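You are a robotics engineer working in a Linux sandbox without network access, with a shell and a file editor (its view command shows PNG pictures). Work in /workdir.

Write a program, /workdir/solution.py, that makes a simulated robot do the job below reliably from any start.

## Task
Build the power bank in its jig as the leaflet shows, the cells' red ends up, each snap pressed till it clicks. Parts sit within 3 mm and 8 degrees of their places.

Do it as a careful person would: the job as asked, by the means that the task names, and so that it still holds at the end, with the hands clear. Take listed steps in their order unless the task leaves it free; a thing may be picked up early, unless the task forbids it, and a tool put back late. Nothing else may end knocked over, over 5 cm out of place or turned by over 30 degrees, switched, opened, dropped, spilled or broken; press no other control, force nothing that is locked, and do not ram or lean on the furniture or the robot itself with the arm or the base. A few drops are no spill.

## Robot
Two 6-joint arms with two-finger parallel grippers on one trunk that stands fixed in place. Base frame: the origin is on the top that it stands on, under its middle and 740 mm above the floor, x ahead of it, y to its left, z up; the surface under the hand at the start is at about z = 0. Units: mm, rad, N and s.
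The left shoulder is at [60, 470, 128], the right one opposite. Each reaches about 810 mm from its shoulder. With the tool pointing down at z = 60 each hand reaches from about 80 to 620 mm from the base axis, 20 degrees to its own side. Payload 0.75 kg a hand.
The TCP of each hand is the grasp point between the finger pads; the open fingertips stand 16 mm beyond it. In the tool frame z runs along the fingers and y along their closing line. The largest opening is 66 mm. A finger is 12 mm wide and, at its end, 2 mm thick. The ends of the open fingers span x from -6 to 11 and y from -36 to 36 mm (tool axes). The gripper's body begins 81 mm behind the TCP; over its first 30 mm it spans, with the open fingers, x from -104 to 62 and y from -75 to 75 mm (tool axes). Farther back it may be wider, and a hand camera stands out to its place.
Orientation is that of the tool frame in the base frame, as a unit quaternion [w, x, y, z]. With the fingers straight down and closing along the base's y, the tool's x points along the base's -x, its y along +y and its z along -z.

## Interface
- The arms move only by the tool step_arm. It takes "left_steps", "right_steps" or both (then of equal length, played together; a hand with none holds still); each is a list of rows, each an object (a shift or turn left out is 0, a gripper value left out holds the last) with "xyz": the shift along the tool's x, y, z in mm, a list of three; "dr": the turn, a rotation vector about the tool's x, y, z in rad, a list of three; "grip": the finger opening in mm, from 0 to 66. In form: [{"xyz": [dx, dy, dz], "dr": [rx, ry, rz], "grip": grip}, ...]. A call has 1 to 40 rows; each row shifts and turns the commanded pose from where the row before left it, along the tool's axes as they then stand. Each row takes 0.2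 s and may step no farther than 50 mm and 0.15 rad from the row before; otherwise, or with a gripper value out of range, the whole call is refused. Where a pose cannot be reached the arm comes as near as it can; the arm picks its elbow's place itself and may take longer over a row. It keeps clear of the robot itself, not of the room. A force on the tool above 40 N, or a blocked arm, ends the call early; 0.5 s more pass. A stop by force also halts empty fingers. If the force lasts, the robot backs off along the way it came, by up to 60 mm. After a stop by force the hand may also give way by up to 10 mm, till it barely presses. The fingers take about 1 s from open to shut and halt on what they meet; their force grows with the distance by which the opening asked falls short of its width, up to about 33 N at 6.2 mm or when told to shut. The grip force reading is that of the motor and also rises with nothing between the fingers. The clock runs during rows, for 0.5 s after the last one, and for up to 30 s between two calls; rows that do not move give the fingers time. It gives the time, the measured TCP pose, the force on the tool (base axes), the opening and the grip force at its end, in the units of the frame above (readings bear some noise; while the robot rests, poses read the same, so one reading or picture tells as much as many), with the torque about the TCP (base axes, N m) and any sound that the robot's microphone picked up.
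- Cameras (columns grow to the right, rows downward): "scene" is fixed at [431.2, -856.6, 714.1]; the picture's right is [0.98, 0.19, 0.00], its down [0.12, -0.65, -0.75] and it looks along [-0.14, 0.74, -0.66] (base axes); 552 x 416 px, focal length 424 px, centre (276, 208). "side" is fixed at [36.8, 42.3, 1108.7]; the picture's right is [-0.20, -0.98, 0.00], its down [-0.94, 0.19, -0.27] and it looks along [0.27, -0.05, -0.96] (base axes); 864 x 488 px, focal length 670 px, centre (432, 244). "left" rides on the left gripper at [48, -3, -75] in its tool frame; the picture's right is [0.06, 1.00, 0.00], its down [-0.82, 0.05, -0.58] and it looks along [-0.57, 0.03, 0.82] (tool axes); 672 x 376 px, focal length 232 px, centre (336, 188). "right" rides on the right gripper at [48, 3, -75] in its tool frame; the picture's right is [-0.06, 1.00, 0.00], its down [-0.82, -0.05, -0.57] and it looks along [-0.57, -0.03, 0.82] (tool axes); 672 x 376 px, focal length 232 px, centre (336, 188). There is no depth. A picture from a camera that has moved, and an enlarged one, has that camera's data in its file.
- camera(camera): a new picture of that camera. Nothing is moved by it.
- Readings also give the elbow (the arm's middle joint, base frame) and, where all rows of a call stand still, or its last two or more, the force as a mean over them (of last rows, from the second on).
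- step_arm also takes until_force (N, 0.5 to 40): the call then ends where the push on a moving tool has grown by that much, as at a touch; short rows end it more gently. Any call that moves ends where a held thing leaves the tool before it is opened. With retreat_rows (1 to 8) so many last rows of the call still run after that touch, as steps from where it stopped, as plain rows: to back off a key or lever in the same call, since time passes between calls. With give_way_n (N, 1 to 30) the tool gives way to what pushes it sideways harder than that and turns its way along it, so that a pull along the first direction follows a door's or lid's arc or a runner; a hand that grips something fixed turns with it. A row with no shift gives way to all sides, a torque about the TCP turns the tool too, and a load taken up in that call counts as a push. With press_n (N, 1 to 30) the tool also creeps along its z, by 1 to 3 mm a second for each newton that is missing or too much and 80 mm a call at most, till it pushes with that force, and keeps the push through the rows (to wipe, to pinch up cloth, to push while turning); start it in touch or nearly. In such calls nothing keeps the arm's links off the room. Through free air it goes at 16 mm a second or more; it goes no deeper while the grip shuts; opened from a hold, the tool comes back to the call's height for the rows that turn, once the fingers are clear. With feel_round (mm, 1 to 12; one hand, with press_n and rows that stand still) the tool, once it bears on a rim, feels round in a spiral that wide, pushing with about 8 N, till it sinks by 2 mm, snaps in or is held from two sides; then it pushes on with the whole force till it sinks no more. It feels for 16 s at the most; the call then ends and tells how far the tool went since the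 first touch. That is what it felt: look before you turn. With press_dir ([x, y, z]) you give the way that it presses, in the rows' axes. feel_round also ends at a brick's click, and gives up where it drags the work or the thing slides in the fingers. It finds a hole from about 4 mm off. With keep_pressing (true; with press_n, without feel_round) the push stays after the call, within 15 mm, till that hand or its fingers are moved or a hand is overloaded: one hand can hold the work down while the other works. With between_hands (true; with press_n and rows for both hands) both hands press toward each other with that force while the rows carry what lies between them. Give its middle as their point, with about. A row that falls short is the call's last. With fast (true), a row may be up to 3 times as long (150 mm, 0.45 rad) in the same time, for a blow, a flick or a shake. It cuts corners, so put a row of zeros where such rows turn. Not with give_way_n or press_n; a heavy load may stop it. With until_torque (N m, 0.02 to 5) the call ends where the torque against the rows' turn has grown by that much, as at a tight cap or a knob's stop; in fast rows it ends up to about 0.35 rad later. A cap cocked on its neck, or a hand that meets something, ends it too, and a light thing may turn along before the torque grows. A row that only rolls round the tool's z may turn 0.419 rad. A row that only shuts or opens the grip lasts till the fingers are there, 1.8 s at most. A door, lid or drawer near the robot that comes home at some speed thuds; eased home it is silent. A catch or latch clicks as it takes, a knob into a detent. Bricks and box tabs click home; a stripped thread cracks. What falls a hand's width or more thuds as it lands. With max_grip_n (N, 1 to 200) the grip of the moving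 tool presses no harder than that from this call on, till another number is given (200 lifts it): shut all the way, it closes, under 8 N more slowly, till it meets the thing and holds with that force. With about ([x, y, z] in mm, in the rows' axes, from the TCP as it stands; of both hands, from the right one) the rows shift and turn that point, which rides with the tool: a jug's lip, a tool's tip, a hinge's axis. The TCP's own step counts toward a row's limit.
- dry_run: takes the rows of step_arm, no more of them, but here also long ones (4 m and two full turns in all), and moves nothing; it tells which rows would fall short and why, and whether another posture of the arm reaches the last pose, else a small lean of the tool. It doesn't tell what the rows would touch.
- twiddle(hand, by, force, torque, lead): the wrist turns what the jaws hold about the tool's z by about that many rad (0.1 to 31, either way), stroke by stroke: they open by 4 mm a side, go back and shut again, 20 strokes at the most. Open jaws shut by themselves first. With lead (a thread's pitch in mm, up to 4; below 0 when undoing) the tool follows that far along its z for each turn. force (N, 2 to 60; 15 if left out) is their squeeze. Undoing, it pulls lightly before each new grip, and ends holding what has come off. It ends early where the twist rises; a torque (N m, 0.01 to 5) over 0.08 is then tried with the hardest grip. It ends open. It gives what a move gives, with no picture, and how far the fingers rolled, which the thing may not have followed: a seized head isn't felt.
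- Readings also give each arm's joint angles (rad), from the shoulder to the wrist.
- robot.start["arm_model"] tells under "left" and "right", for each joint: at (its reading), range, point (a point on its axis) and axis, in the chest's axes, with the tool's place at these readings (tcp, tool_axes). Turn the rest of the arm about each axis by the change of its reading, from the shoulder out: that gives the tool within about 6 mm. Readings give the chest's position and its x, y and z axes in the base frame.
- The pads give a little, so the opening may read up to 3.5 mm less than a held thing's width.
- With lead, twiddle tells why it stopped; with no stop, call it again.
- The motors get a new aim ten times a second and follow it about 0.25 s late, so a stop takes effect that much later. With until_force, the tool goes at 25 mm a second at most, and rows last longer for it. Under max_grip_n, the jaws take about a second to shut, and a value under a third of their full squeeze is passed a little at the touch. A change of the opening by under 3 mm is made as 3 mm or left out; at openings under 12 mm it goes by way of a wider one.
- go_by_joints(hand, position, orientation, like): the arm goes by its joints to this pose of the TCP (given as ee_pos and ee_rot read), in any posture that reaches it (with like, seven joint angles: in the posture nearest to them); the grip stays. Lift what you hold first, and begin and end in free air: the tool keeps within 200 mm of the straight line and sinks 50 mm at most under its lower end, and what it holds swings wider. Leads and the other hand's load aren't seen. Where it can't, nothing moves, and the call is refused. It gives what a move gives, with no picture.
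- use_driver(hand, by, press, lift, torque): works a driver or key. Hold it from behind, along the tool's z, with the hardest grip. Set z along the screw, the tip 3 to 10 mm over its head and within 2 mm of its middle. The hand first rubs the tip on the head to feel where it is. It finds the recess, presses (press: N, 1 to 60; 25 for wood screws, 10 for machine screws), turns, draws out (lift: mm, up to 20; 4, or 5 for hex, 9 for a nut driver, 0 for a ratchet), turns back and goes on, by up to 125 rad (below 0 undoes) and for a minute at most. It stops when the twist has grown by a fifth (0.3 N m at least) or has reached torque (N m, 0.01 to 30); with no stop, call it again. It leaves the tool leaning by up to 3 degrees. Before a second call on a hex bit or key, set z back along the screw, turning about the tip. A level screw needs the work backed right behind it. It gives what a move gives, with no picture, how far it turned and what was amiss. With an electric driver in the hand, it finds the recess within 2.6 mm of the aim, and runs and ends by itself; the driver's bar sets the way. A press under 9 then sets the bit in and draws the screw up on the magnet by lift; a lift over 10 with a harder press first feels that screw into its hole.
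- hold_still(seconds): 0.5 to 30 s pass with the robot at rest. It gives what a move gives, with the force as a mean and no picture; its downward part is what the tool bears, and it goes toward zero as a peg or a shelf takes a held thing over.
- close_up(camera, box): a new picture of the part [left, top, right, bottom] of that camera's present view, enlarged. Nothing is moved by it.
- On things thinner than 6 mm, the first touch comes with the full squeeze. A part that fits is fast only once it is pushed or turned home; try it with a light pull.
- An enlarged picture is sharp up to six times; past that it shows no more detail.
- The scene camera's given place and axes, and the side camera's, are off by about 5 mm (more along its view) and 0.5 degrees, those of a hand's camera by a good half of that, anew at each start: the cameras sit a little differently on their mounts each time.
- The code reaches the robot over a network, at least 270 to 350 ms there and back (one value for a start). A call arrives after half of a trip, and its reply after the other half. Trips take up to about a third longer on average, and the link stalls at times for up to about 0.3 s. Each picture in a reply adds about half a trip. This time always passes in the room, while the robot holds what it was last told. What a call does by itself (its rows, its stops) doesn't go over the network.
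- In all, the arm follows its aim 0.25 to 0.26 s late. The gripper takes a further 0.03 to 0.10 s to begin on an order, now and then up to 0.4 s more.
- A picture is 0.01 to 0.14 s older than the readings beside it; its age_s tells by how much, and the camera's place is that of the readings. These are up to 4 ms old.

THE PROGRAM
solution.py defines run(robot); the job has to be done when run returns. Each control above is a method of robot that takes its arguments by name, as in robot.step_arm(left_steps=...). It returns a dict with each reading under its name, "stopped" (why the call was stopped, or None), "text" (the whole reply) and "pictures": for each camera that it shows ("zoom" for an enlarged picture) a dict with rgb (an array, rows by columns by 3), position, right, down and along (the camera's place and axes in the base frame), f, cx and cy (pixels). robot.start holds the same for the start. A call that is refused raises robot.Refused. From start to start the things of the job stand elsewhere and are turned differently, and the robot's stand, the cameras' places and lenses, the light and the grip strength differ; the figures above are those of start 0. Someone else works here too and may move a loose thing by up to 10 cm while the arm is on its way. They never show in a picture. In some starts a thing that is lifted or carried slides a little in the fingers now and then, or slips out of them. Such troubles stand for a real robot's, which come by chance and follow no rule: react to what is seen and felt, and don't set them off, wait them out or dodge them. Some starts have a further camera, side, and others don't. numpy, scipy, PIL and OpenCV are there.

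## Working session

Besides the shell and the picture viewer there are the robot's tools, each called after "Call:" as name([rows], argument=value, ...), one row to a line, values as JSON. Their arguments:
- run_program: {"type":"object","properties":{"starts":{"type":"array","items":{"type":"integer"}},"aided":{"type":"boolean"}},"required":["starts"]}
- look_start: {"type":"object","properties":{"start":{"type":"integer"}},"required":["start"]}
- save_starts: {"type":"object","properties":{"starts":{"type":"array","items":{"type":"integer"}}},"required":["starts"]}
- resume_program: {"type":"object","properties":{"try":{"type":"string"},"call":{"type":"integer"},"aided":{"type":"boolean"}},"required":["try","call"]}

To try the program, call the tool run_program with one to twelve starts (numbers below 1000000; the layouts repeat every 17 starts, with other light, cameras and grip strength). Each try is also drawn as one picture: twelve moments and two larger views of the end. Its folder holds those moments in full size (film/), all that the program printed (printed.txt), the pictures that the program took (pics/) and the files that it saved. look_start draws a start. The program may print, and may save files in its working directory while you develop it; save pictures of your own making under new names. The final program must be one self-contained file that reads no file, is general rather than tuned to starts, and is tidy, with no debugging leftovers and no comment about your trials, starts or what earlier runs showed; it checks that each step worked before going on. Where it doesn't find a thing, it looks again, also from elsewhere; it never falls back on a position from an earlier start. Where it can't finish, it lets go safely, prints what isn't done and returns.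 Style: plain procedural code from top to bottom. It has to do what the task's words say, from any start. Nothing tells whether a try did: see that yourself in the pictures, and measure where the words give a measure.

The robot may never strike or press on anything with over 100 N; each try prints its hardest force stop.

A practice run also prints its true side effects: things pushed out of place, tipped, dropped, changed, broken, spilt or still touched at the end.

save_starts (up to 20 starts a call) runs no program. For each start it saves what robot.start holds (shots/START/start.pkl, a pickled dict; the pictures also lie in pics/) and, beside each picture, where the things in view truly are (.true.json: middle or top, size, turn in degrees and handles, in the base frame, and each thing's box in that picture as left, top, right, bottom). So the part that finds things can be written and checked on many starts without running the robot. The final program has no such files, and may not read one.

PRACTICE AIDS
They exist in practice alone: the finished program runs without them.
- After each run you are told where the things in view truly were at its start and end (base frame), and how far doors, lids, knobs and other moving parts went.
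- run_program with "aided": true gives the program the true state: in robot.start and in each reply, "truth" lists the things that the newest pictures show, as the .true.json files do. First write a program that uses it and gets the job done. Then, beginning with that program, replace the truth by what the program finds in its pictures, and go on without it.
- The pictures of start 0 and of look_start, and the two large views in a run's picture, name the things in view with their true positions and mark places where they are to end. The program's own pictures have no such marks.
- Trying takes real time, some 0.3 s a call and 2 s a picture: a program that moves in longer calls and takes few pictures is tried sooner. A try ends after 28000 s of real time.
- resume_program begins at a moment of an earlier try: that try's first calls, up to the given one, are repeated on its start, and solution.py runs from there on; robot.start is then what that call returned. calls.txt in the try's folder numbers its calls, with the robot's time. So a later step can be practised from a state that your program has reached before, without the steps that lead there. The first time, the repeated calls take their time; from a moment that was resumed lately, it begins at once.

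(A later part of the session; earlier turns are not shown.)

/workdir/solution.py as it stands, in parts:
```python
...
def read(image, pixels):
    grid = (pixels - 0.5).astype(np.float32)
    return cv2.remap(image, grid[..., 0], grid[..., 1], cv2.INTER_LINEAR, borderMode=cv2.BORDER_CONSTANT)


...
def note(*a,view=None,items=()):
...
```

View /workdir/view/a.png

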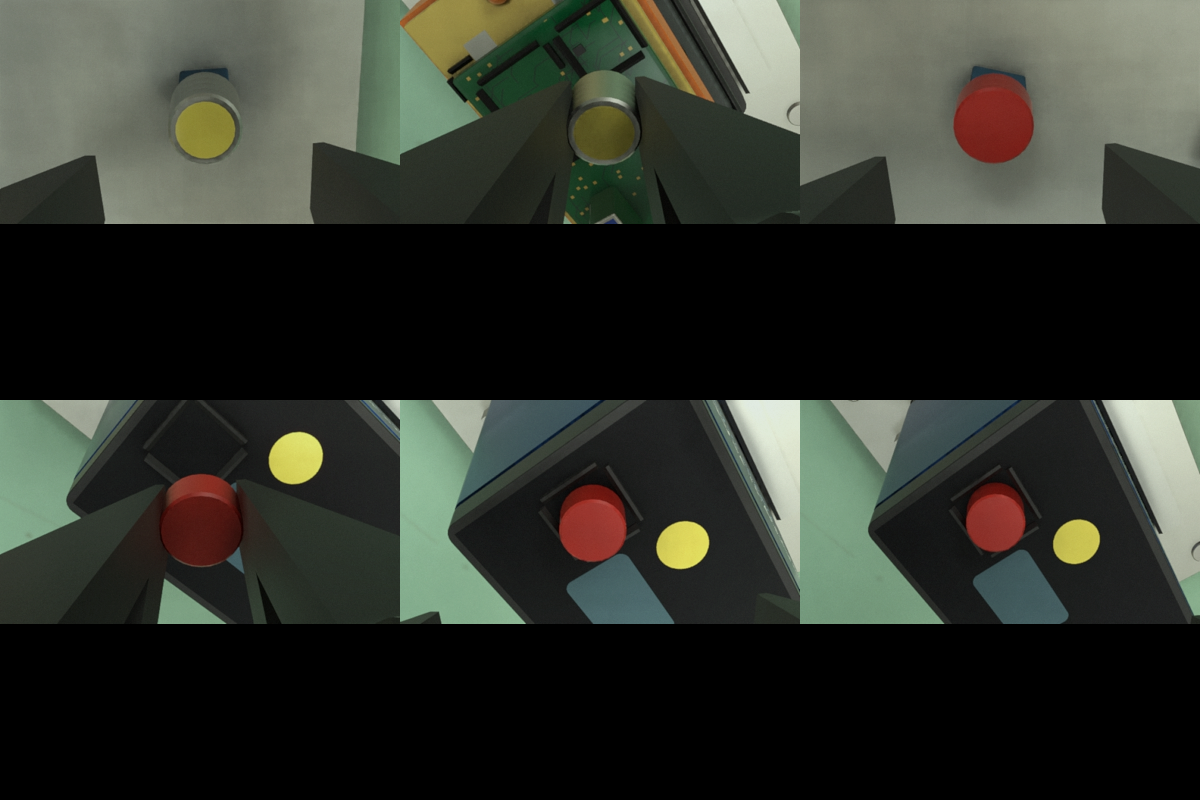

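```bash
cd /workdir && cp -r src src_028 && cat > final.py <<'E'
import glob,re,ast
parts=[open(f).read() for f in sorted(glob.glob('/workdir/src/*.py'))]
text='\n'.join(p.rstrip('\n')+'\n' for p in parts)
text=''.join(l for l in text.splitlines(True) if not re.match(r'\s*note(_checkpoint)?\(',l))
ast.parse(text)
open('/workdir/solution.py','w').write(text)
E
python3 final.py && wc solution.py && awk 'length>130' solution.py | wc -l && sed -n 1,226p solution.py
```

```text
  2115  14263 107102 solution.py
22
import itertools
import math

import cv2
import numpy as np
from scipy.optimize import least_squares
from scipy.spatial import ConvexHull
from scipy.spatial.transform import Rotation

cv2.setNumThreads(1)


class Record:
    """A bundle of named values."""

    def __init__(self, **fields):
        vars(self).update(fields)


class Setback(Exception):
    """A step did not go as planned."""


class Unseen(Setback):
    """A part may not be where it was thought to be."""


class Stuck(Setback):
    """A part lies at its seat but has to be taken out again."""


# ---------------------------------------------------------------- poses (4 x 4, mm and rad)

DEG = math.pi / 180
X, Y, Z = np.eye(3)
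DOWN = np.diag([-1.0, 1.0, -1.0])
norm = np.linalg.norm


def turn(vector):
    return cv2.Rodrigues(np.asarray(vector, float))[0]


def turn_vector(rotation):
    return Rotation.from_matrix(rotation).as_rotvec()


def frame(position=(0, 0, 0), rotation=None):
    pose = np.eye(4)
    pose[:3, 3] = position
    if rotation is not None:
        pose[:3, :3] = rotation
    return pose


def flat(x, y, z, yaw=0.0):
    return frame((x, y, z), turn(Z * yaw))


def inverse(pose):
    return frame(-pose[:3, :3].T @ pose[:3, 3], pose[:3, :3].T)


def apply(pose, points):
    return np.asarray(points, float) @ pose[:3, :3].T + pose[:3, 3]


def nudge(pose, change):
    """The pose shifted and turned about its own origin, along the outer axes."""
    return frame(pose[:3, 3] + change[:3], turn(change[3:]) @ pose[:3, :3])


def difference(pose, reference):
    """The change that nudges the reference into the pose."""
    return np.r_[pose[:3, 3] - reference[:3, 3], turn_vector(pose[:3, :3] @ reference[:3, :3].T)]


def raised(pose, height):
    return frame(pose[:3, 3] + Z * height, pose[:3, :3])


def yaw_of(pose):
    return math.atan2(pose[1, 0], pose[0, 0])


def tilt_of(pose):
    return math.acos(np.clip(pose[2, 2], -1, 1))


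def unit(vectors):
    return vectors / (norm(vectors, axis=-1, keepdims=True) + 1e-9)


def spread(shift, height, lean, yaw):
    """Standard deviations of a pose, given in mm and degrees."""
    return np.array([shift, shift, height, lean * DEG, lean * DEG, yaw * DEG])


# ---------------------------------------------------------------- shapes made of convex solids

def solid(points, colour, spacing=2.0):
    """A convex solid with its planes and with sample points along its edges."""
    points = np.asarray(points, float)
    hull = ConvexHull(points)
    planes, plane_of = np.unique(np.round(hull.equations, 6), axis=0, return_inverse=True)
    printed = np.ptp(points[:, 2]) < 0.2
    samples = []
    for corners, neighbours, own in zip(hull.simplices, hull.neighbors, plane_of):
        for k, other in enumerate(plane_of[neighbours]):
            a, b = points[np.delete(corners, k)]
            sides = planes[[own, other], :3]
            if own >= other or (printed and sides[:, 2].max() < 0.9):
                continue
            count = max(1, round(norm(b - a) / spacing))
            for i in range(count):
                samples.append(np.r_[a + (b - a) * (i + 0.5) / count, (b - a) / count, sides.ravel()])
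    middle = (points.max(0) + points.min(0)) / 2
    return Record(points=points, planes=planes, colour=np.array(colour, float), samples=np.array(samples),
                  middle=middle, radius=norm(points - middle, axis=1).max())


def prism(outline, bottom, top, colour):
    return solid([(x, y, z) for x, y in outline for z in (bottom, top)], colour)


def block(x, y, length, width, bottom, top, colour, corner=0.0):
    angles = np.linspace(0, math.pi / 2, 5) if corner else [0.0]
    outline = [(x + sx * (length / 2 - corner + corner * math.cos(a)), y + sy * (width / 2 - corner + corner * math.sin(a)))
               for sx in (-1, 1) for sy in (-1, 1) for a in angles]
    return prism(outline, bottom, top, colour)


def disc(x, y, diameter, bottom, top, colour, bevel=0.0):
    count = 32 if diameter > 10 else 16
    radius = diameter / 2 / math.sqrt(math.cos(math.pi / count))
    rings = [(radius, bottom), (radius, top - bevel), (radius - 0.75 * bevel, top)]
    return solid([(x + r * math.cos(a), y + r * math.sin(a), z) for r, z in rings for a in np.arange(count) * 2 * math.pi / count], colour)


def wall(x, y, heading, length, section, colour):
    """A straight wall that lies from (x, y) toward the heading, with a section of (distance, height) points."""
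    return solid(apply(flat(x, y, 0, heading * DEG), [(d, s * length / 2, z) for d, z in section for s in (-1, 1)]), colour)


def rib(x, y, heading, inner, length, z, colour):
    return wall(x, y, heading, length, np.add([(0, 0), (0, 0.3), (0.9, 1.8), (1.6, 1.8), (1.6, 0)], (inner + 0.3, z)), colour)


def shape(*solids):
    points = np.vstack([s.points for s in solids])
    low, high = points.min(0), points.max(0)
    corners = np.array([(x, y, z) for x in (low[0], high[0]) for y in (low[1], high[1]) for z in (low[2], high[2])])
    return Record(solids=solids, samples=np.vstack([s.samples for s in solids]), low=low, high=high, corners=corners,
                  middle=(low + high) / 2, radius=norm(high - low) / 2, stress=np.eye(3))


def part(name, repeats, colour, *solids):
    """A named shape that looks the same so many times in a full turn about its z."""
    model = shape(*solids)
    model.name, model.repeats, model.colour = name, repeats, np.array(colour, float)
    return model


def joined(things, origin):
    """One shape for several things, in the axes of the given pose."""
    solids = []
    for item in things:
        pose = inverse(origin) @ item.pose
        for piece in item.shape.solids:
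            samples = (piece.samples.reshape(-1, 4, 3) @ pose[:3, :3].T + np.outer([1, 0, 0, 0], pose[:3, 3])).reshape(-1, 12)
            solids.append(Record(points=apply(pose, piece.points), planes=piece.planes @ inverse(pose), colour=piece.colour,
                                 samples=samples, middle=apply(pose, piece.middle), radius=piece.radius))
    return shape(*solids)


def resting(model, rotation):
    """The pose in which a shape, turned like this, lies on the table at the origin."""
    corners = model.corners @ rotation.T
    return frame(-np.r_[corners[:, :2].mean(0), corners[:, 2].min()], rotation)


def thing(model, pose):
    return Record(shape=model, pose=pose)


def middle_of(item):
    return apply(item.pose, item.shape.middle)


def corners_of(item):
    return apply(item.pose, item.shape.corners)


def turned(item, yaw):
    """The thing turned about the upright through its middle."""
    middle = middle_of(item)
    return thing(item.shape, frame(middle, turn(Z * yaw)) @ frame(-middle) @ item.pose)


def cast(origin, rays, things):
    """Distance, colour and owner of what each unit ray meets first; the table lies behind everything."""
    distance = np.full(len(rays), 1e4)
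    colour = np.tile(np.array(TABLE, float), (len(rays), 1))
    owner = np.full(len(rays), -1)
    for number, item in enumerate(things):
        start = apply(inverse(item.pose), origin)
        local = rays @ item.pose[:3, :3]
        to_middle = item.shape.middle - start
        if (to_middle @ to_middle - (local @ to_middle) ** 2).min() > item.shape.radius ** 2:
            continue
        for piece in item.shape.solids:
            to_middle = piece.middle - start
            near = np.flatnonzero(to_middle @ to_middle - (local @ to_middle) ** 2 < piece.radius ** 2)
            if not len(near):
                continue
            slope = local[near] @ piece.planes[:, :3].T + 1e-12
            reach = -(piece.planes[:, :3] @ start + piece.planes[:, 3]) / slope
            entries = np.where(slope < 0, reach, -1e9)
            enter, leave = entries.max(1), np.where(slope > 0, reach, 1e9).min(1)
            hit = (enter < leave) & (enter > 0) & (enter < distance[near])
            upward = piece.planes[entries[hit].argmax(1), :3] @ item.pose[2, :3]
            distance[near[hit]], owner[near[hit]] = enter[hit], number
            colour[near[hit]] = piece.colour * (0.62 + 0.38 * np.clip(upward, -0.3, 1))[:, None]
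    return distance, colour, owner
```

```bash
cd /workdir && cat src/30_vision.py src/40_arm.py | grep -v "^ *note("
```

```text
# ---------------------------------------------------------------- fitting shapes to the edges in pictures

def make_view(picture, pose, gain):
    return Record(rgb=cv2.transform(picture["rgb"], np.diag(gain)), pose=pose, f=picture["f"],
                  centre=np.array([picture["cx"], picture["cy"]]), fingers=[])


def project(view, points):
    local = apply(inverse(view.pose), points)
    return local[..., :2] / np.maximum(local[..., 2:], 1.0) * view.f + view.centre


def rays_of(view, pixels):
    return unit(np.c_[(pixels - view.centre) / view.f, np.ones(len(pixels))]) @ view.pose[:3, :3].T


def at_height(view, pixels, z):
    rays = rays_of(view, np.atleast_2d(pixels))
    return view.pose[:3, 3] + rays * ((z - view.pose[2, 3]) / np.minimum(rays[:, 2:], -0.05))


def in_picture(view, pixels, margin=3):
    return ((pixels > margin) & (pixels < np.array(view.rgb.shape[1::-1]) - margin)).all(-1)


def pixel_size(view, item):
    return max(apply(inverse(view.pose), middle_of(item))[2], 30.0) / view.f


def cutout(view, item, margin, finest):
    """The part of a picture round a thing, with pixels not much finer than asked for (both in mm)."""
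    size, pixels = pixel_size(view, item), project(view, corners_of(item))
    bounds, shrink = np.array(view.rgb.shape[1::-1]), max(1, int(finest / size))
    pad = 1.4 * margin / size + 12 * shrink
    low = np.clip(pixels.min(0) - pad, 0, bounds - 8 * shrink).astype(int)
    count = np.maximum((np.minimum(pixels.max(0) + pad, bounds) - low) // shrink, 8).astype(int)
    rgb = view.rgb[low[1]:low[1] + count[1] * shrink, low[0]:low[0] + count[0] * shrink]
    return Record(rgb=cv2.resize(rgb, count.tolist(), interpolation=cv2.INTER_AREA).astype(np.float32), pose=view.pose,
                  f=view.f / shrink, centre=(view.centre - low) / shrink, fingers=view.fingers, slopes={})


def read(image, pixels):
    grid = (pixels - 0.5).astype(np.float32)
    return cv2.remap(image, grid[..., 0], grid[..., 1], cv2.INTER_LINEAR, borderMode=cv2.BORDER_CONSTANT)


def slopes(view, blur):
    """Colour steps along columns and rows, relative to the brightness there."""
    blur = 0.8 * 1.5 ** max(0, round(math.log(blur / 0.8, 1.5)))
    if blur not in view.slopes:
        smooth = cv2.GaussianBlur(view.rgb, (0, 0), blur)
        level = cv2.GaussianBlur(view.rgb, (0, 0), 2 * blur + 2) + 25
        gain = 2.5 * math.hypot(blur, 0.9) / 8 / level
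        view.slopes[blur] = [cv2.Sobel(smooth, -1, dx, 1 - dx) * gain for dx in (1, 0)]
    return view.slopes[blur]


def expected_edges(view, item, others, most=700):
    """The edge samples of a thing that should show in a picture, with the colour step across each."""
    samples = item.shape.samples
    eye = view.pose[:3, 3]
    to_eye = apply(inverse(item.pose), eye) - samples[:, :3]
    first, second = (samples[:, 6:9] * to_eye).sum(1) > 0, (samples[:, 9:] * to_eye).sum(1) > 0
    sharp = (samples[:, 6:9] * samples[:, 9:]).sum(1) < 0.75
    samples = samples[(first != second) | (first & second & sharp)]
    samples = samples[in_picture(view, project(view, apply(item.pose, samples[:, :3])))]
    samples = samples[np.linspace(0, len(samples) - 1, min(most, len(samples))).astype(int)]
    if len(samples) < 8:
        return None
    points = apply(item.pose, samples[:, :3])
    pixels = project(view, points)
    along = project(view, points + samples[:, 3:6] @ item.pose[:3, :3].T) - pixels
    across = unit(along[:, ::-1] * [1, -1])
    depth = norm(points - eye, axis=1)
    sides = np.vstack([pixels + 1.3 * across, pixels - 1.3 * across])
    distance, colour, owner = cast(eye, rays_of(view, sides), [item] + list(others) + view.fingers)
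    distance, colour, owner = distance.reshape(2, -1), colour.reshape(2, -1, 3), owner.reshape(2, -1)
    step = (colour[0] - colour[1]) / (colour.mean(0) + 25) @ item.shape.stress
    nearer = distance < depth * (1 - 5 / view.f) - 0.5
    hidden = nearer.all(0) | (nearer & (owner != 0)).any(0)
    shows = ~hidden & (norm(step, axis=1) > 0.25) & (owner == 0).any(0)
    if shows.sum() < 8:
        return None
    return Record(points=samples[shows, :3], across=across[shows], hue=unit(step[shows]), stress=item.shape.stress,
                  weight=np.minimum(norm(along[shows], axis=1) / 4, 1) * np.minimum(norm(step[shows], axis=1), 1))


def edge_strength(view, edges, pixels, blur):
    """How well the picture shows each edge (rows) at the given pixels (columns), from 0 to 1."""
    by_column, by_row = (read(image, pixels) for image in slopes(view, blur))
    step = (by_column * edges.across[:, None, :1] + by_row * edges.across[:, None, 1:]) @ edges.stress
    fitting = np.einsum("nkc,nc->nk", step, edges.hue.astype(np.float32))
    fitting = np.maximum(1.6 * fitting - 0.6 * norm(step, axis=2), 0)
    return fitting / (fitting + 0.25)


def coarse_search(views, item, others, reach, yaws, step):
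    """Slides and turns a thing over the table; gives the pose in which its edges show best."""
    ticks = np.arange(-math.ceil(reach / step), math.ceil(reach / step) + 1) * step
    shifts = np.array([(x, y, 0) for x in ticks for y in ticks if math.hypot(x, y) <= reach + step / 2])
    views = [cutout(view, item, reach + item.shape.radius * max(np.abs(yaws)), 0.6 * step) for view in views]
    best = (0.0, item.pose)
    for yaw in yaws:
        pose, scores, total = turned(item, yaw).pose, np.zeros(len(shifts)), 3.0
        for view in views:
            edges = expected_edges(view, thing(item.shape, pose), others, most=260 if len(views) == 1 else 130)
            if edges is not None:
                pixels = project(view, apply(pose, edges.points)[:, None] + shifts)
                scores += edges.weight @ edge_strength(view, edges, pixels, 0.7 * step / pixel_size(view, item))
                total += edges.weight.sum()
        if scores.max() / total > best[0]:
            best = (scores.max() / total, nudge(pose, np.r_[shifts[scores.argmax()], 0, 0, 0]))
    return best[1]


def match_edges(view, edges, pose, reach):
    """For each edge sample: how far across it the picture's edge lies (pixels), and how clear that is."""
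    offsets = np.linspace(-reach, reach, 2 * min(math.ceil(reach), 12) + 1)
    pixels = project(view, apply(pose, edges.points))
    strength = edge_strength(view, edges, pixels[:, None] + edges.across[:, None] * offsets[:, None], reach / 8)
    peaks = np.zeros_like(strength)
    inner = strength[:, 1:-1]
    peaks[:, 1:-1] = inner * (inner >= strength[:, :-2]) * (inner > strength[:, 2:])
    best = np.clip((peaks * (1 - 0.5 * (offsets / reach) ** 2)).argmax(1), 1, len(offsets) - 2)
    rows = np.arange(len(best))
    before, at, after = (strength[rows, best + k] for k in (-1, 0, 1))
    between = np.clip((after - before) / (2 * (2 * at - before - after) + 1e-6), -0.5, 0.5)
    return offsets[best] + between * (offsets[1] - offsets[0]), peaks[rows, best]


def edge_jacobian(view, edges, pose):
    points = apply(pose, edges.points)
    local = apply(inverse(view.pose), points)
    pull = np.c_[edges.across, -(edges.across * local[:, :2]).sum(1) / local[:, 2]] * view.f / local[:, 2:]
    pull = pull @ view.pose[:3, :3].T
    return np.c_[pull, np.cross(points - pose[:3, 3], pull)]


def fit(views, item, others, prior, reach=3.0, mean=None):
    """Refines the pose of a thing; gives the pose, the share of its edges that agree, and the covariance.

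    prior holds standard deviations (or a covariance) about mean; reach is how far off the edges may be, in mm.
    """
    pose, views = item.pose, [cutout(view, item, 2 * reach, reach / 7) for view in views]
    mean = pose if mean is None else mean
    stiffness = np.diag(1 / prior ** 2) if prior.ndim == 1 else np.linalg.inv(prior)
    normal, agree, total = stiffness, 0.0, 0.0
    for stage, share in enumerate((1, 0.8, 0.55, 0.35, 0.2, 0, 0)):
        if stage in (0, 3, 5):
            expected = [expected_edges(view, thing(item.shape, pose), others) for view in views]
        found = []
        for view, edges in zip(views, expected):
            if edges is not None:
                size = pixel_size(view, item)
                span = max(share * reach / size, 0.6 / size, 2.5)
                offset, clear = match_edges(view, edges, pose, span)
                found.append((edge_jacobian(view, edges, pose), offset, clear, edges.weight, np.full(len(clear), span)))
        if not found:
            return Record(pose=item.pose, quality=0.0, support=0.0, expected=0.0, covariance=np.linalg.inv(stiffness))
        jacobian, offset, clear, weight, span = (np.concatenate(column) for column in zip(*found))
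        change, away = np.zeros(6), difference(pose, mean)
        for width in (0.6, 0.4, 0.3, 0.25):
            miss = (offset - jacobian @ change) / (width * span)
            trust = weight * clear * (clear > 0.12) / (1 + miss ** 2) ** 2 / (0.35 * span) ** 2
            normal = jacobian.T @ (jacobian * trust[:, None]) + stiffness
            change = np.linalg.solve(normal, jacobian.T @ (trust * offset) - stiffness @ away)
        pose = nudge(pose, change)
        agree = weight @ ((clear > 0.2) & (abs(offset - jacobian @ change) < 0.6 * span))
        total = weight.sum()
    return Record(pose=pose, quality=agree / (total + 1), support=agree, expected=total, covariance=np.linalg.inv(normal))


# ---------------------------------------------------------------- the arms
# The joints are read with a fixed error each (offsets) and stop short of their command by their friction (lag).

JOINTS = [0, 1, 3, 4, 5, 6]
USUAL_LAG = {1: np.array([2, 6, 1, 1.5, 4, 2.5]) / 1000, -1: np.array([-2.8, 0, -13, -1.5, -3, -2]) / 1000}
SHOULDER_LAG_PER_MM = {1: -0.019e-3, -1: -0.092e-3}
SHAKE = np.array([8, 0, 0, 0, 14, 0]) / 1000
STIFFNESS = np.array([43, 265, 227, 10.4, 37, 10.4]) * 1000  # N mm for each rad between command and joint


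def read_pose(reply, name):
    w, x, y, z = reply[name + "_ee_rot"]
    return frame(reply[name + "_ee_pos"], Rotation.from_quat([x, y, z, w]).as_matrix())


def squared_up(columns):
    return Rotation.from_matrix(np.array(columns, float).T).as_matrix()


def camera_pose(picture):
    return frame(picture["position"], squared_up([picture["right"], picture["down"], picture["along"]]))


def make_arm(robot, name):
    model, picture = robot.start["arm_model"][name], robot.start["pictures"][name]
    chest = np.array(robot.start["chest position"])
    arm = Record(robot=robot, name=name, zero=np.array(model["at"])[JOINTS], limits=np.array(model["range"])[JOINTS],
                 axes=unit(np.array(model["axis"])[JOINTS]), points=np.array(model["point"])[JOINTS] + chest,
                 tool=frame(chest + model["tcp"], squared_up(model["tool_axes"])),
                 errors=np.zeros(11), offsets=np.zeros(6), flange=np.eye(4), lens=picture, gain=colour_gain(picture),
                 held=None, hold=None, in_hand=None, bite=0.0, origin=None, width=0.0, span=66.0, snaps=0, command=None, sides=np.zeros(6),
                 lag={side: lag.copy() for side, lag in USUAL_LAG.items()})
    arm.joints = arm.zero.copy()
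    arm.mount = inverse(read_pose(robot.start, name)) @ camera_pose(picture)
    take_readings(arm, robot.start)
    arm.rest = joints_for(arm, frame(arm.points[1] + (200, 0, 120), DOWN))
    return arm


def chain(arm, joints):
    """The tool's pose, and the axis and a point of each joint."""
    motion, axes, points = np.eye(4), np.empty((6, 3)), np.empty((6, 3))
    for k in range(6):
        axes[k], points[k] = motion[:3, :3] @ arm.axes[k], apply(motion, arm.points[k])
        rotation = turn(arm.axes[k] * (joints[k] - arm.zero[k]))
        motion = motion @ frame(arm.points[k] - rotation @ arm.points[k], rotation)
    return motion @ arm.tool, axes, points


def jacobian_of(pose, axes, points):
    return np.vstack([np.cross(axes, pose[:3, 3] - points).T, axes.T])


def solve_joints(arm, pose, near):
    """The joint angles for a pose, found from those nearby; None if there are none."""
    joints = np.array(near, float)
    for _ in range(30):
        now, axes, points = chain(arm, joints)
        step = np.linalg.solve(jacobian_of(now, axes, points) + 1e-9 * np.eye(6), difference(pose, now))
        joints += step * min(1, 0.5 / (abs(step).max() + 1e-12))
        if abs(step).max() < 1e-4:
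            return joints
    return None


def tool_at(arm, joints):
    """Where the tool truly is when the joints read like this."""
    return chain(arm, joints + arm.offsets)[0] @ arm.flange


def tool_of(arm):
    return tool_at(arm, arm.joints)


def joints_for(arm, pose, near=None):
    """The readings that put the tool truly at a pose; None if they lie at the edge of the arm's range or beyond."""
    pose = pose @ inverse(arm.flange)
    if near is None:
        wrist = apply(pose, -200 * Z) - arm.points[1]
        if norm(wrist) > 600:
            return None
        joints = solve_joints(arm, pose, [math.atan2(wrist[1], wrist[0]) * arm.axes[0, 2], 0.2, 1.3, 0, 1.5, 0])
        if joints is not None and math.cos(joints[3]) < 0:
            joints = solve_joints(arm, pose, joints * [1, 1, 1, 1, -1, 1] + np.array([0, 0, 0, math.pi, 0, math.pi]))
        if joints is not None:
            joints[3:] = (joints[3:] + math.pi) % (2 * math.pi) - math.pi
    else:
        joints = solve_joints(arm, pose, near + arm.offsets)
    if joints is None:
        return None
    joints -= arm.offsets
    inside = (joints > arm.limits[:, 0] + 0.06).all() and (joints < arm.limits[:, 1] - 0.06).all()
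    return joints if inside and joints[2] > 0.3 and abs(joints[4]) > 0.2 else None


def reach_for(arm, pose, near=None):
    joints = joints_for(arm, pose, near)
    if joints is None:
        raise Setback("the %s arm does not reach there" % arm.name)
    return joints


def take_readings(arm, reply):
    angles = np.array(reply[arm.name + "_joint angles"])[JOINTS]
    joints = solve_joints(arm, read_pose(reply, arm.name), angles)
    arm.joints = angles if joints is None else joints
    arm.opening = reply[arm.name + "_opening"]
    arm.reply = reply


def rows_between(start, goal):
    shift, rotation = goal[:3, 3] - start[:3, 3], turn_vector(start[:3, :3].T @ goal[:3, :3])
    count = max(1, math.ceil(norm(shift) / 48), math.ceil(norm(rotation) / 0.145))
    return [{"xyz": (shift @ start[:3, :3] @ turn(rotation * k / count) / count).tolist(), "dr": (rotation / count).tolist()}
            for k in range(count)]


def ask(arm, control, **arguments):
    """Calls a control of the robot, and counts the snaps that were heard to shut meanwhile, less those that popped open."""
    try:
        reply = getattr(arm.robot, control)(**arguments)
    except arm.robot.Refused as refusal:
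        arm.command = None
        raise Setback("the robot refused: %s" % refusal)
    heard = str(reply.get("heard"))
    arm.snaps += heard.count("snap") - heard.count("pop")
    return reply


def has_load(arm):
    return arm.held is not None and arm.opening > arm.width - 5


def play(arm, rows, may_stop=False):
    """Sends rows to the arm; False if the arm did not run them as told."""
    for first in range(0, len(rows), 40):
        reply = ask(arm, "step_arm", **{arm.name + "_steps": rows[first:first + 40]})
        take_readings(arm, reply)
        stopped = reply["stopped"] or "out of reach" in reply["text"]
        if stopped:
            arm.command = None
        if arm.held is not None and ("left the tool" in str(stopped) or not has_load(arm)):
            item, arm.held = arm.held, None
            item.pose = tool_of(arm) @ arm.in_hand
            raise Setback("the %s slipped out of the hand" % item.shape.name)
        if stopped and not may_stop:
            raise Setback("the %s arm was stopped: %s" % (arm.name, stopped))
        if stopped:
            return False
    return True


def regain_command(arm):
    """Gives the arm an absolute aim, so that later rows start from a known command."""
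    pose = chain(arm, arm.joints)[0]
    x, y, z, w = Rotation.from_matrix(pose[:3, :3]).as_quat()
    like = np.insert(arm.joints, 2, 0.0).tolist()
    take_readings(arm, ask(arm, "go_by_joints", hand=arm.name, position=pose[:3, 3].tolist(), orientation=[w, x, y, z], like=like))
    arm.command, arm.sides = pose, np.zeros(6)


def lag_of(arm, joints, sides):
    """How far the command lies from each joint while it moves to the given side."""
    lag = np.where(sides > 0, arm.lag[1], arm.lag[-1])
    lever = norm((chain(arm, joints)[0][:3, 3] - arm.points[1])[:2])
    lag[1] += SHOULDER_LAG_PER_MM[1 if sides[1] > 0 else -1] * lever
    return lag


def rows_for(arm, commands):
    rows = []
    for command in commands:
        goal = chain(arm, command)[0]
        rows += rows_between(arm.command, goal)
        arm.command = goal
    return rows


def follow(arm, path, free=True):
    """Runs through a list of joint readings, commanding each joint ahead of its aim by its lag."""
    commands, aims, sides = [command_of(arm)], arm.joints.copy(), np.zeros(6)
    for joints in path:
        moving = abs(joints - aims) > 7e-4
        sides = np.where(moving, np.sign(joints - aims), sides)
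        lag, slack = lag_of(arm, joints, sides), commands[-1] - aims
        if (abs(lag - slack) * moving).max() > 0.008 and norm(joints - aims) < 0.08:
            commands.append(np.where(moving, aims + 0.85 * lag + 0.15 * slack, commands[-1]))
        commands.append(np.where(moving, joints + lag, commands[-1]))
        travel, aims = joints - arm.joints, np.where(moving, joints, aims)
    arm.sides = np.where(sides == 0, arm.sides, sides)
    send(arm, commands[1:])
    for k in range(6):
        if free and 0.005 < travel[k] * sides[k] < 0.25:
            arm.lag[sides[k]][k] += 0.25 * np.clip(aims[k] - arm.joints[k], -0.01, 0.01)


def joint_path(arm, start, goal):
    """Joint readings along an even swing of all joints."""
    poses = [tool_at(arm, start + (goal - start) * share) for share in np.linspace(0, 1, 7)]
    steps = np.array([difference(b, a) for a, b in zip(poses, poses[1:])])
    count = math.floor(6 * max(norm(steps[:, :3], axis=1).max() / 40, norm(steps[:, 3:], axis=1).max() / 0.135))
    shares = np.cumsum([0.4] + [1] * count + [0.5, 0.2])
    return [start + (goal - start) * share / shares[-1] for share in shares]


def levers_of(arm, point):
    """How far a point of the tool moves for each rad of each joint."""
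    tool, axes, points = chain(arm, arm.joints + arm.offsets)
    return np.cross(axes, apply(tool, point) - points)


def change_for(levers, shift):
    """The turns of base, shoulder and wrist that shift a point with these levers."""
    used = levers * np.array([1, 1, 0, 0, 1, 0])[:, None]
    return used @ np.linalg.solve(used.T @ used + 25 ** 2 * np.eye(3), shift)


def miss_of(arm, tool, point):
    return apply(tool_of(arm), point) - apply(tool, point)


def command_of(arm):
    if arm.command is None or solve_joints(arm, arm.command, arm.joints) is None:
        regain_command(arm)
    return solve_joints(arm, arm.command, arm.joints)


def send(arm, commands):
    play(arm, rows_for(arm, commands) + [{}])


def move_to(arm, tool, stride=16, free=True):
    """Moves the tool in a straight line."""
    start, path = tool_of(arm), [arm.joints]
    change = difference(tool, start)
    count = max(1, math.ceil(norm(change[:3]) / stride), math.ceil(norm(change[3:]) / 0.12))
    for k in range(1, count + 1):
        path.append(reach_for(arm, nudge(start, change * k / count), path[-1]))
    follow(arm, path[1:], free)


def trim(arm, tool, point, sideways, upward):
    """Brings a point of the tool within so many mm of its aim, shaking the base and the wrist loose from their friction."""
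    play_of = (lag_of(arm, arm.joints, np.ones(6)) - lag_of(arm, arm.joints, -np.ones(6))) / 2
    command = command_of(arm) - arm.sides * play_of * [1, 0.8, 0.8, 1, 1, 1]
    for attempt in range(7):
        if norm(arm.reply[arm.name + "_force"]) > 19:
            return ease_off(arm)
        levers = levers_of(arm, point)
        change = change_for(levers, -miss_of(arm, tool, point))
        height = abs(change[1] * levers[1, 2])
        if norm(change[[0, 4]] @ levers[[0, 4]]) < sideways * (1 + attempt / 8) and height < upward * (1 + attempt / 8):
            break
        command = command + change * (0.8 if attempt else 1) * [1, height > upward, 1, 1, 1, 1]
        shakes = [command + SHAKE * share for share in (1, -0.8, 0.6, -0.45, 0.3, -0.15, 0)]
        if height > upward:
            for shake, lift in zip(shakes, (-play_of[1] - 0.014, -play_of[1] - 0.014, 0, 0.8 * play_of[1], 0.8 * play_of[1])):
                shake[1] += lift
        send(arm, shakes)
        arm.sides = np.zeros(6)


def sink(arm, point, depth):
    """Lowers a point of the tool by the shoulder alone, which keeps it on a known arc."""
    command, arm.sides[1] = command_of(arm), 1
    start = arm.joints[1] + lag_of(arm, arm.joints, np.ones(6))[1]
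    send(arm, [np.r_[command[0], start - share * depth / levers_of(arm, point)[1, 2], command[2:]]
               for share in np.linspace(0, 1, 2 + round(depth / 4))])


def over(arm, tool, point, height):
    """The pose from which the shoulder alone lowers the tool into the given one."""
    return tool_at(arm, reach_for(arm, tool, arm.joints) + np.eye(6)[1] * height / levers_of(arm, point)[1, 2])


def set_grip(arm, opening):
    play(arm, [{"grip": opening}, {}])


def slack_of(arm, bearing=False):
    """The command under which no joint pushes either way; when bearing, the shoulder is on the point of sinking."""
    down, up = lag_of(arm, arm.joints, np.ones(6)), lag_of(arm, arm.joints, -np.ones(6))
    return arm.joints + np.where((np.arange(6) == 1) & bearing, down, (down + up) / 2)


def ease_off(arm, bearing=False):
    command_of(arm)
    send(arm, [slack_of(arm, bearing)])
    arm.sides = np.eye(6)[1] * bearing


def press(arm, point, forces):
    """Bears straight down at a point of the tool with each force in turn, till something snaps or yields sideways."""
    command_of(arm)
    command, levers, start, snaps, sunk = slack_of(arm, True), levers_of(arm, point), tool_of(arm), arm.snaps, 0.0
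    for force in forces:
        aim = command + change_for(levers, Z * sunk) - force * levers[:, 2] / STIFFNESS
        went = play(arm, rows_for(arm, [aim] * 3), may_stop=True)
        drift = miss_of(arm, start, point)
        sunk, aside = drift[2], norm(drift[:2])
        if arm.snaps > snaps or not went or aside > 4.5 or sunk < -7:
            break
        command = command - change_for(levers, drift * [1, 1, 0]) * max(aside - 0.5, 0) / max(aside, 0.5)
    ease_off(arm, bearing=True)
```

```bash
cd /workdir && cat src/50_eyes.py src/52_calibrate.py src/55_find.py | grep -v "^ *note("
```

```text
# ---------------------------------------------------------------- looking with the hand cameras

CLEAR_SIGHT = turn(Y * -13 * DEG) @ Z  # in the tool's axes: from the camera past the fingers


def colour_gain(picture):
    """The factors that give the table its usual colour in the pictures of a camera."""
    pixels = picture["rgb"].reshape(-1, 3).astype(np.float32)
    red, green, blue = pixels.T
    table = (green > 1.08 * red) & (green > 1.03 * blue) & (green > 60)
    return np.float32(TABLE) / np.median(pixels[table if table.mean() > 0.03 else green > 60], axis=0)


def place_view(view):
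    """Sets where a picture was taken from, by the present calibration of its arm."""
    arm = view.arm
    view.tool = tool_at(arm, view.joints)
    view.pose = view.tool @ arm.mount
    view.fingers = fingers(view.tool, view.opening)
    return view


def look(arm, points=None):
    """An enlarged picture from the hand's camera: of the given points, or of all that lies past the fingers."""
    size = np.array(arm.lens["rgb"].shape[1::-1])
    middle, half = size * [0.5, 0.29], size * 0.29
    if points is not None:
        whole = Record(pose=tool_of(arm) @ arm.mount, f=arm.lens["f"], centre=np.array([arm.lens["cx"], arm.lens["cy"]]))
        pixels = np.clip(project(whole, points), 0, size)
        half = size / 2 * np.clip((np.ptp(pixels, axis=0) / size).max(), 0.2, 1)
        middle = np.clip((pixels.max(0) + pixels.min(0)) / 2, half, size - half)
    box = np.round(np.r_[middle - half, middle + half]).astype(int).tolist()
    picture = ask(arm, "close_up", camera=arm.name, box=box)["pictures"]["zoom"]
    view = make_view(picture, None, arm.gain)
    view.arm, view.joints, view.opening = arm, arm.joints, arm.opening
    return place_view(view)


def viewpoint(arm, target, distance, lean, swing=0.0, roll=0.0):
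    """The tool's pose for looking at a point from the arm's own side, or from so far round it."""
    away = target - arm.points[1]
    rotation = turn(Z * (math.atan2(away[1], away[0]) + swing)) @ turn(Y * -lean) @ turn(Z * roll) @ turn(Y * 13 * DEG) @ DOWN
    return frame(target - rotation @ (CLEAR_SIGHT * distance + arm.mount[:3, 3]), rotation)

# ---------------------------------------------------------------- calibrating the arms against the jig

def fit_mount(arm, views):
    """Finds where the camera sits on the hand, from the fingertips in its pictures."""
    wedges = shape(*[solid((np.array(WEDGE) + Y * views[0].opening / 2) * [1, side, 1], (30, 35, 30), 1.0) for side in SIDES])
    wedges.samples = wedges.samples[wedges.samples[:, 2] > -8]
    own = [Record(**{**vars(view), "pose": arm.mount, "fingers": []}) for view in views[:4]]
    pose = np.eye(4)
    for reach in (6.0, 2.0):
        result = fit(own, thing(wedges, pose), [], np.r_[4, 4, 4, 0.01 * DEG, 0.01 * DEG, 0.2 * DEG], reach, np.eye(4))
        pose = result.pose
    arm.mount = arm.first_mount = inverse(pose) @ arm.mount
    for view in views:
        place_view(view)


def fit_jig(view, pose, reach):
    """Fits the jig in one picture, without relying on how the camera is turned."""
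    step = max(1.0, reach / 10)
    pose = coarse_search([view], thing(JIG, pose), [], reach, np.array([0] if reach < 10 else [-6, -3, 0, 3, 6]) * DEG, step)
    for span in (3 * step, 2.0):
        result = fit([view], thing(JIG, pose), [], spread(20, 20, 5, 5), span)
        pose = result.pose
    result.view = view
    result.score = result.quality * min(result.support / 150, 1) * math.sqrt(colour_match(view, thing(JIG, pose), []))
    return result


def note_jig(scene, result):
    """Notes in a picture where the jig lies in the camera's axes."""
    view = result.view
    lever = np.eye(6)
    lever[:3, 3:] = np.cross(np.eye(3), result.pose[:3, 3] - view.pose[:3, 3]).T
    noise = 4 * result.covariance + lever @ np.diag(spread(0.3, 0.3, 0.1, 0.1) ** 2) @ lever.T
    scene.sights.append(Record(arm=view.arm, joints=view.joints, jig=inverse(view.pose) @ result.pose,
                               trust=np.linalg.inv(np.linalg.cholesky(noise))))


def adjust(scene):
    """Solves for the errors of the joints and of the mounts that make all pictures of the jig agree."""
    arms, seen, jig = scene.arms, scene.sights, scene.jig.pose
    doubt = np.r_[[2.5 * DEG] * 6, 0.6, 0.6, 0.6, [0.35 * DEG] * 2]

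    def settle(values):
        for arm, own in zip(arms, values[3:].reshape(len(arms), -1)):
            arm.errors, arm.offsets, arm.flange = own, own[:6], frame(own[6:9])
            arm.mount = frame(TIP, turn(np.r_[own[9:], 0])) @ frame(-TIP) @ arm.first_mount
        return flat(values[0], values[1], 0, values[2])

    def misses(values):
        pose = settle(values)
        return np.concatenate([view.trust @ difference(tool_at(view.arm, view.joints) @ view.arm.mount @ view.jig, pose)
                               for view in seen] + [arm.errors / doubt for arm in arms])

    first = np.concatenate([[jig[0, 3], jig[1, 3], yaw_of(jig)]] + [arm.errors for arm in arms])
    scale = np.r_[5, 5, 0.02, np.tile(doubt, len(arms))]
    scene.jig.pose = settle(least_squares(misses, first, loss="soft_l1", f_scale=2.0, x_scale=scale, xtol=1e-4, ftol=1e-3).x)


def spot_jig(views):
    """The best fit of the jig in pictures from an arm that is not calibrated yet."""
    results = []
    for view in views:
        plan, low = colour_plan([view], SOOT, 14)
        for pose in patches(plan, 1, low, np.array([0, 0, 95, 54]), np.array([0, 0, 135, 90]), np.arange(-180, 0, 8) * DEG, 3):
            results.append(fit_jig(view, pose, 20))
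    return sorted(results, key=lambda result: -result.score)

# ---------------------------------------------------------------- finding things by their colour and outline

GRID = 2.5  # mm for each pixel of a plan of the table


def colour_gap(rgb, colour):
    ratio = np.log((rgb + 20) / (colour + 20))
    level = ratio.mean(-1)
    return ((ratio - level[..., None]) ** 2).sum(-1) + 0.08 * level ** 2


def colour_plan(views, colour, height, ignored=()):
    """A plan of how much the pictures show a colour at a height, with the place of the plan's first pixel."""
    outlines = [at_height(view, np.array(view.rgb.shape[1::-1]) * [(0, 0), (1, 0), (1, 1), (0, 1)], height) for view in views]
    low = np.maximum(np.vstack(outlines).min(0)[:2], (-250, -720))
    size = np.maximum((np.minimum(np.vstack(outlines).max(0)[:2], (850, 720)) - low) / GRID, 8).astype(int)
    total, seen = np.zeros(size[::-1], np.float32), np.zeros(size[::-1], np.float32)
    colour = np.float32(colour)
    tolerance = 0.4 * max(colour_gap(np.float32(TABLE), colour), colour_gap(np.float32(TABLE), np.float32(STEEL)))
    for view, outline in zip(views, outlines):
        small = cv2.resize(view.rgb, None, fx=0.5, fy=0.5, interpolation=cv2.INTER_AREA).astype(np.float32)
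        alike = np.exp(-colour_gap(small, colour) / tolerance).astype(np.float32)
        clear = np.ones_like(alike)
        for points in [apply(item.pose, piece.points) for item in view.fingers + list(ignored) for piece in item.shape.solids]:
            if apply(inverse(view.pose), points)[:, 2].min() > 5:
                cv2.fillConvexPoly(clear, cv2.convexHull(np.round(project(view, points) / 2).astype(np.int32)), 0)
        warp = cv2.getPerspectiveTransform(np.float32(project(view, outline) / 2 - 0.5), np.float32((outline[:, :2] - low) / GRID))
        clear = cv2.erode(clear, np.ones((5, 5)))
        total += cv2.warpPerspective(alike * clear, warp, tuple(size.tolist()))
        seen += cv2.warpPerspective(clear, warp, tuple(size.tolist()))
    return total / np.maximum(seen, 1), low


def table_outline(views):
    """The convex outline of the table top, as far as the pictures show it."""
    plan, low = colour_plan(views, TABLE, 0)
    rows, columns = np.nonzero(cv2.erode(np.uint8(plan > 0.45), np.ones((7, 7))))
    return low + GRID * cv2.convexHull(np.c_[columns, rows].astype(np.int32))[:, 0]


def open_ground(size, low, scene, aloft=False):
    """A plan that is 1 where a loose thing may lie: on the table, or aloft on the work."""
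    plan = np.zeros(size, np.float32)
    outlines = [(corners_of(scene.jig)[:, :2] if aloft else scene.table, 1)]
    outlines += [(corners_of(item)[:, :2], 0) for item in scene.loose]
    for item in [] if aloft else scene.fixtures:
        for piece in item.shape.solids:
            points = apply(item.pose, piece.points)
            if item.shape is LEAFLET:
                points = np.vstack([points, points + 400 * item.pose[:3, 1]])
            if item.shape not in (TRAY, RACK) and points[:, 2].max() > 9:
                outlines.append((points[:, :2], 0))
    for points, value in outlines:
        cv2.fillConvexPoly(plan, cv2.convexHull(np.round((points - low) / GRID).astype(np.int32)), value)
    return plan


def patch_kernel(inner, outer, yaw):
    """Gives the mean over a turned rectangle, less that over its surround; both are (x, y, length, width)."""
    count = math.ceil((norm(outer[:2]) + norm(outer[2:]) / 2) / GRID)
    x, y = np.meshgrid(*[np.arange(-count, count + 1) * GRID] * 2)
    along, across = x * math.cos(yaw) + y * math.sin(yaw), y * math.cos(yaw) - x * math.sin(yaw)
    inside, within = ((abs(along - r[0]) <= r[2] / 2) & (abs(across - r[1]) <= r[3] / 2) for r in (inner, outer))
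    return np.float32(inside / inside.sum() - 0.7 * (within & ~inside) / (within & ~inside).sum())


def patches(plan, free, low, inner, outer, yaws, most):
    """The places and turns at which a rectangle stands out of a plan, the clearest first."""
    scores = np.array([cv2.filter2D(plan, -1, patch_kernel(inner, outer, yaw), borderType=cv2.BORDER_CONSTANT) for yaw in yaws])
    best, found = scores.max(0) * free, []
    while len(found) < most and best.max() > 0.04:
        row, column = np.unravel_index(best.argmax(), best.shape)
        found.append(flat(*(low + GRID * np.array([column, row])), 0, yaws[scores[:, row, column].argmax()]))
        cv2.circle(best, (int(column), int(row)), int(max(0.8 * min(inner[2:]), 16) / GRID), 0, -1)
    return found


def hunches(views, model, rest, scene, known, most):
    """Poses in which the colours that no known thing accounts for suggest that a part lies."""
    length, width, height = np.ptp(apply(rest, model.corners), axis=0)
    middle = apply(rest, model.middle)[2]
    marks = [(model.colour, middle + (0 if model is CELL else 0.35 * height), np.array([0, 0, length, width]))]
    yaws = [0.0] if abs(length - width) < 2 else np.arange(0, 360 if model is CIRCUIT else 180, 10) * DEG
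    if model is CELL and height > 60:
        marks.append((WHITE, middle + height / 2, np.array([0, 0, 13, 13])))
    if model is EMITTER:
        marks.append(((232, 232, 165), middle + height / 2, np.array([0, 0, 10, 10])))
    if model is CIRCUIT:
        marks.append((PORT, middle + height / 2, np.array([-19, 0, 13, 25])))
    poses, aloft = [], middle - height / 2 > 15
    ignored = [item for item in scene.fixtures if item.shape in (MAST, ARM_BASE)] + known + ([] if aloft else scene.built)
    for colour, level, inner in marks:
        plan, low = colour_plan(views, colour, level, ignored)
        free = open_ground(plan.shape, low, scene, aloft)
        poses.append(patches(plan * free, free, low, inner, inner + [0, 0, 20, 20], yaws, most))
    return [found[k] @ rest for k in range(most) for found in poses if k < len(found)]


def fixture_hunches(views, model, scene):
    length, width, height = model.high - model.low
    plan, low = colour_plan(views, CARD if model is CARTON else TABLE, height if model is not LEAFLET else 0)
    free = open_ground(plan.shape, low, scene)
    if model is CARTON:
        return patches(plan, cv2.dilate(free, np.ones((100, 100))), low, np.array([0, 0, length, width]),
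                       np.array([0, 0, length + 40, width + 40]), np.arange(0, 180, 6) * DEG, 1)
    if model is LEAFLET:
        return patches(1 - plan, cv2.erode(free, np.ones((40, 40))), low, np.array([0, 55, length, 110]),
                       np.array([0, 35, length + 40, 150]), np.arange(-130, -49, 2) * DEG, 4)
    for item in scene.fixtures:
        cv2.fillConvexPoly(plan, cv2.convexHull(np.round((corners_of(item)[:, :2] - low) / GRID).astype(np.int32)), 1)
    return patches((1 - plan) * free, free, low, np.array([0, 0, length, width]), np.array([0, 0, length + 30, width + 30]),
                   np.arange(-180, 0, 4) * DEG, 4)


def find_fixture(views, model, scene):
    """Finds one of the large things, which no single picture shows whole; None if it is not there."""
    yaws = [0, math.pi / 2] if model is CARTON else [0]
    best = None
    for item in [turned(thing(model, pose), yaw) for pose in fixture_hunches(views, model, scene) for yaw in yaws]:
        nearest = sorted(views, key=lambda view: -share_shown(view, item) / pixel_size(view, item))[:5]
        turns = np.array([-20, -13, -6, 0, 6, 13, 20] if model is CARTON else [-3, 0, 3]) * DEG
        item.pose = coarse_search(nearest, item, [], 80 if model in (CARTON, LEAFLET) else 35, turns, 7 if model in (CARTON, LEAFLET) else 5)
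        for reach in (16, 8):
            result = fit(nearest, item, [], spread(25, 0.1, 0.01, 8), reach)
            item.pose = result.pose
        item.score = result.quality * min(result.support / 120, 1)
        if item.score > (best.score if best else 0.12 if model in (CARTON, LEAFLET) else 0.2):
            best = item
    return best


def share_shown(view, item, others=()):
    points = apply(item.pose, item.shape.samples[::max(1, len(item.shape.samples) // 30), :3])
    pixels = project(view, points)
    shown = in_picture(view, pixels)
    if shown.any():
        shown &= cast(view.pose[:3, 3], rays_of(view, pixels), view.fingers + list(others))[0] > norm(points - view.pose[:3, 3], axis=1) - 3
    return shown.mean()


def colour_match(view, item, others):
    """How well the colours of a thing agree with a picture, from 0 to 1."""
    outline = project(view, corners_of(item))
    pixels = np.stack(np.meshgrid(*[np.linspace(a, b, 36) for a, b in zip(outline.min(0), outline.max(0))]), -1)
    seen, pixels = read(view.rgb, pixels).reshape(-1, 3).astype(float), pixels.reshape(-1, 2)
    _, colour, owner = cast(view.pose[:3, 3], rays_of(view, pixels), [item] + list(others) + view.fingers)
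    own = (owner == 0) & in_picture(view, pixels)
    if own.sum() < 20:
        return 0.0
    glares = (0, 0.15, 0.35, 0.6) if item.shape in (CIRCUIT, EMITTER) else (0, 0.12) if item.shape in (CELL, SLEEVE, KNOB) else (0,)
    shades = (0.5, 1, 1.8, 2.8) if item.shape is SLEEVE else (1, 1.5) if item.shape is CELL else (1,)
    gaps = [colour_gap(seen[own], shade * colour[own] * (1 - glare) + 235 * glare) for glare in glares for shade in shades]
    return np.exp(-np.min(gaps, axis=0) / 0.05).mean()


def neighbours(item, things, distance=110):
    return [other for other in things if other is not item
            and norm(middle_of(other) - middle_of(item)) < distance + item.shape.radius + other.shape.radius]


def judge(view, item, others, reach, yaws, prior):
    """Searches one picture near a supposed pose; gives the fit with a score from 0 to 1."""
    step = max(1.0, 1.8 * pixel_size(view, item), reach / 12)
    pose = coarse_search([view], item, others, reach, yaws, step)
    result = fit([view], thing(item.shape, pose), others, prior, 2.5 * step, item.pose)
    result.score = result.quality * math.sqrt(colour_match(view, thing(item.shape, result.pose), others))
    result.evidence = result.score ** 2 * result.support
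    return result


def examine(views, item, things, reach, yaws, lean=3.0):
    """Fits a thing near its supposed pose in the pictures that show it best; gives it with a score and its evidence."""
    shares = [share_shown(view, item) for view in views]
    ranked = sorted(range(len(views)), key=lambda k: -shares[k] ** 2 / pixel_size(views[k], item))
    views = [views[k] for k in ranked[:4] if shares[k] >= max(0.3, max(shares) - 0.4)]
    others = neighbours(item, things)
    results = [judge(view, item, others, reach, yaws, spread(reach, 8, lean, 10)) for view in views]
    if not results:
        return Record(shape=item.shape, pose=item.pose, score=0.0, evidence=0.0)
    first = int(np.argmax([result.score for result in results]))
    best, results = results[first], [results[first]]
    for view in views[:first] + views[first + 1:] if best.score > 0.25 else []:
        doubt = best.covariance + np.diag(spread(1.5, 1, 0.5, 0.5) ** 2)
        results.append(judge(view, thing(item.shape, best.pose), others, 8, [0], doubt))
        if results[-1].score > 0.7 * results[0].score:
            best = results[-1]
    scores = [result.score for result in results]
    return Record(shape=item.shape, pose=best.pose, score=(max(scores) + np.mean(scores)) / 2,
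                  evidence=sum(result.evidence for result in results) / len(views))


def flips_of(item):
    """The other poses in which a part fills the same space."""
    axes = (X, Y, Z) if item.shape.repeats == 1 else (X,)
    return [item.pose @ frame(item.shape.middle, turn(axis * math.pi)) @ frame(-item.shape.middle) for axis in axes]


def read_lettering(views, sleeve):
    """Which way up the sleeve is: of the two lines of lettering on a wide side, the longer is nearer to the top."""
    spots = [(side * x, -28.5, z + rise) for z in (49, 35) for side in SIDES for x in range(28, 35) for rise in (-2, 0, 2)]
    lead = 0.0
    for view in sorted(views, key=lambda view: -share_shown(view, sleeve) ** 2 / pixel_size(view, sleeve))[:3]:
        eye = view.pose[:3, 3]
        for pose in equivalents(SLEEVE, judge(view, sleeve, [], 6, [0], spread(4, 4, 1, 2)).pose):
            points = apply(pose, spots)
            pixels = project(view, points)
            if (in_picture(view, pixels).all() and unit(points[0] - eye) @ pose[:3, 1] > 0.35
                    and (cast(eye, rays_of(view, pixels), view.fingers)[2] < 0).all()):
                lead += read(view.rgb, pixels.reshape(2, -1, 2))[..., 0].mean(1) @ [1, -1]
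    return sleeve.pose if lead > -12 else flips_of(sleeve)[0]


def overlap(item, other):
    """Whether the middle of either thing lies within the other."""
    return any(clearance(middle_of(a)[None], [b]) < 0 for a, b in ((item, other), (other, item)))


def could_lie(scene, item):
    """Whether a part would neither float nor lie within another thing or against the furniture."""
    points, middle = apply(item.pose, item.shape.samples[:, :3]), middle_of(item)
    borne = points[:, 2].min() < 22 or clearance(points, obstacles(scene)) < 7
    furniture = [other for other in scene.fixtures if other.shape not in (JIG, TRAY, RACK)]
    return (borne and middle[2] > -4 and clearance(middle[None], scene.built + scene.loose) > -2
            and clearance(middle[None], furniture) > 5 and cv2.pointPolygonTest(np.float32(scene.table), middle[:2].tolist(), True) > -20)


def sightings(scene, views, model, rests, wanted, guesses=(), lean=3.0, enough=0.52):
    """The parts of one kind that the pictures show in the given rests or near the guessed poses, the surest first."""
    things, sure = obstacles(scene), []
    found = [examine(views, thing(model, pose), things, 6, [0], lean) for pose in guesses]
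    found = [item for item in found if could_lie(scene, item)]
    for rest in rests:
        upright = abs(rest[2, 2]) > 0.7
        quarters = range(2) if model is SLEEVE else [0] if model.repeats > 1 and upright else [0, 2]
        yaws = [0] if model.repeats == ROUND and upright else np.array([-18, -12, -6, 0, 6, 12, 18]) * DEG
        known = [other for other in scene.loose + sure if other.shape is model or other.shape is CELL]
        for pose in hunches(views, model, rest, scene, known, wanted - len(sure) + (5 if enough < 1 else 1)) if len(sure) < wanted else []:
            item = thing(model, pose)
            if len(sure) < wanted and not any(overlap(item, other) for other in sure):
                reach = 25 if model in (CELL, SLEEVE) else 15
                tries = [examine(views, turned(item, k * math.pi / 2), things + sure, reach, yaws, lean) for k in quarters]
                best = max(tries, key=lambda seen: seen.score)
                if could_lie(scene, best):
                    found = sorted(found + [best], key=lambda seen: -seen.evidence)
                    found = [a for k, a in enumerate(found) if not any(same_place(a, b) for b in found[:k])]
                    sure = [other for other in found if other.score > enough + 0.12 * (model is DISPLAY)]
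    for item in found:
        item.score -= 0.15 * sum(phantom.shape is model and same_place(item, phantom) for phantom in scene.phantoms)
    return sorted(found, key=lambda seen: -seen.score)


def same_place(item, other):
    return norm(middle_of(item) - middle_of(other)) < max(14, 0.45 * item.shape.radius) or overlap(item, other)
```

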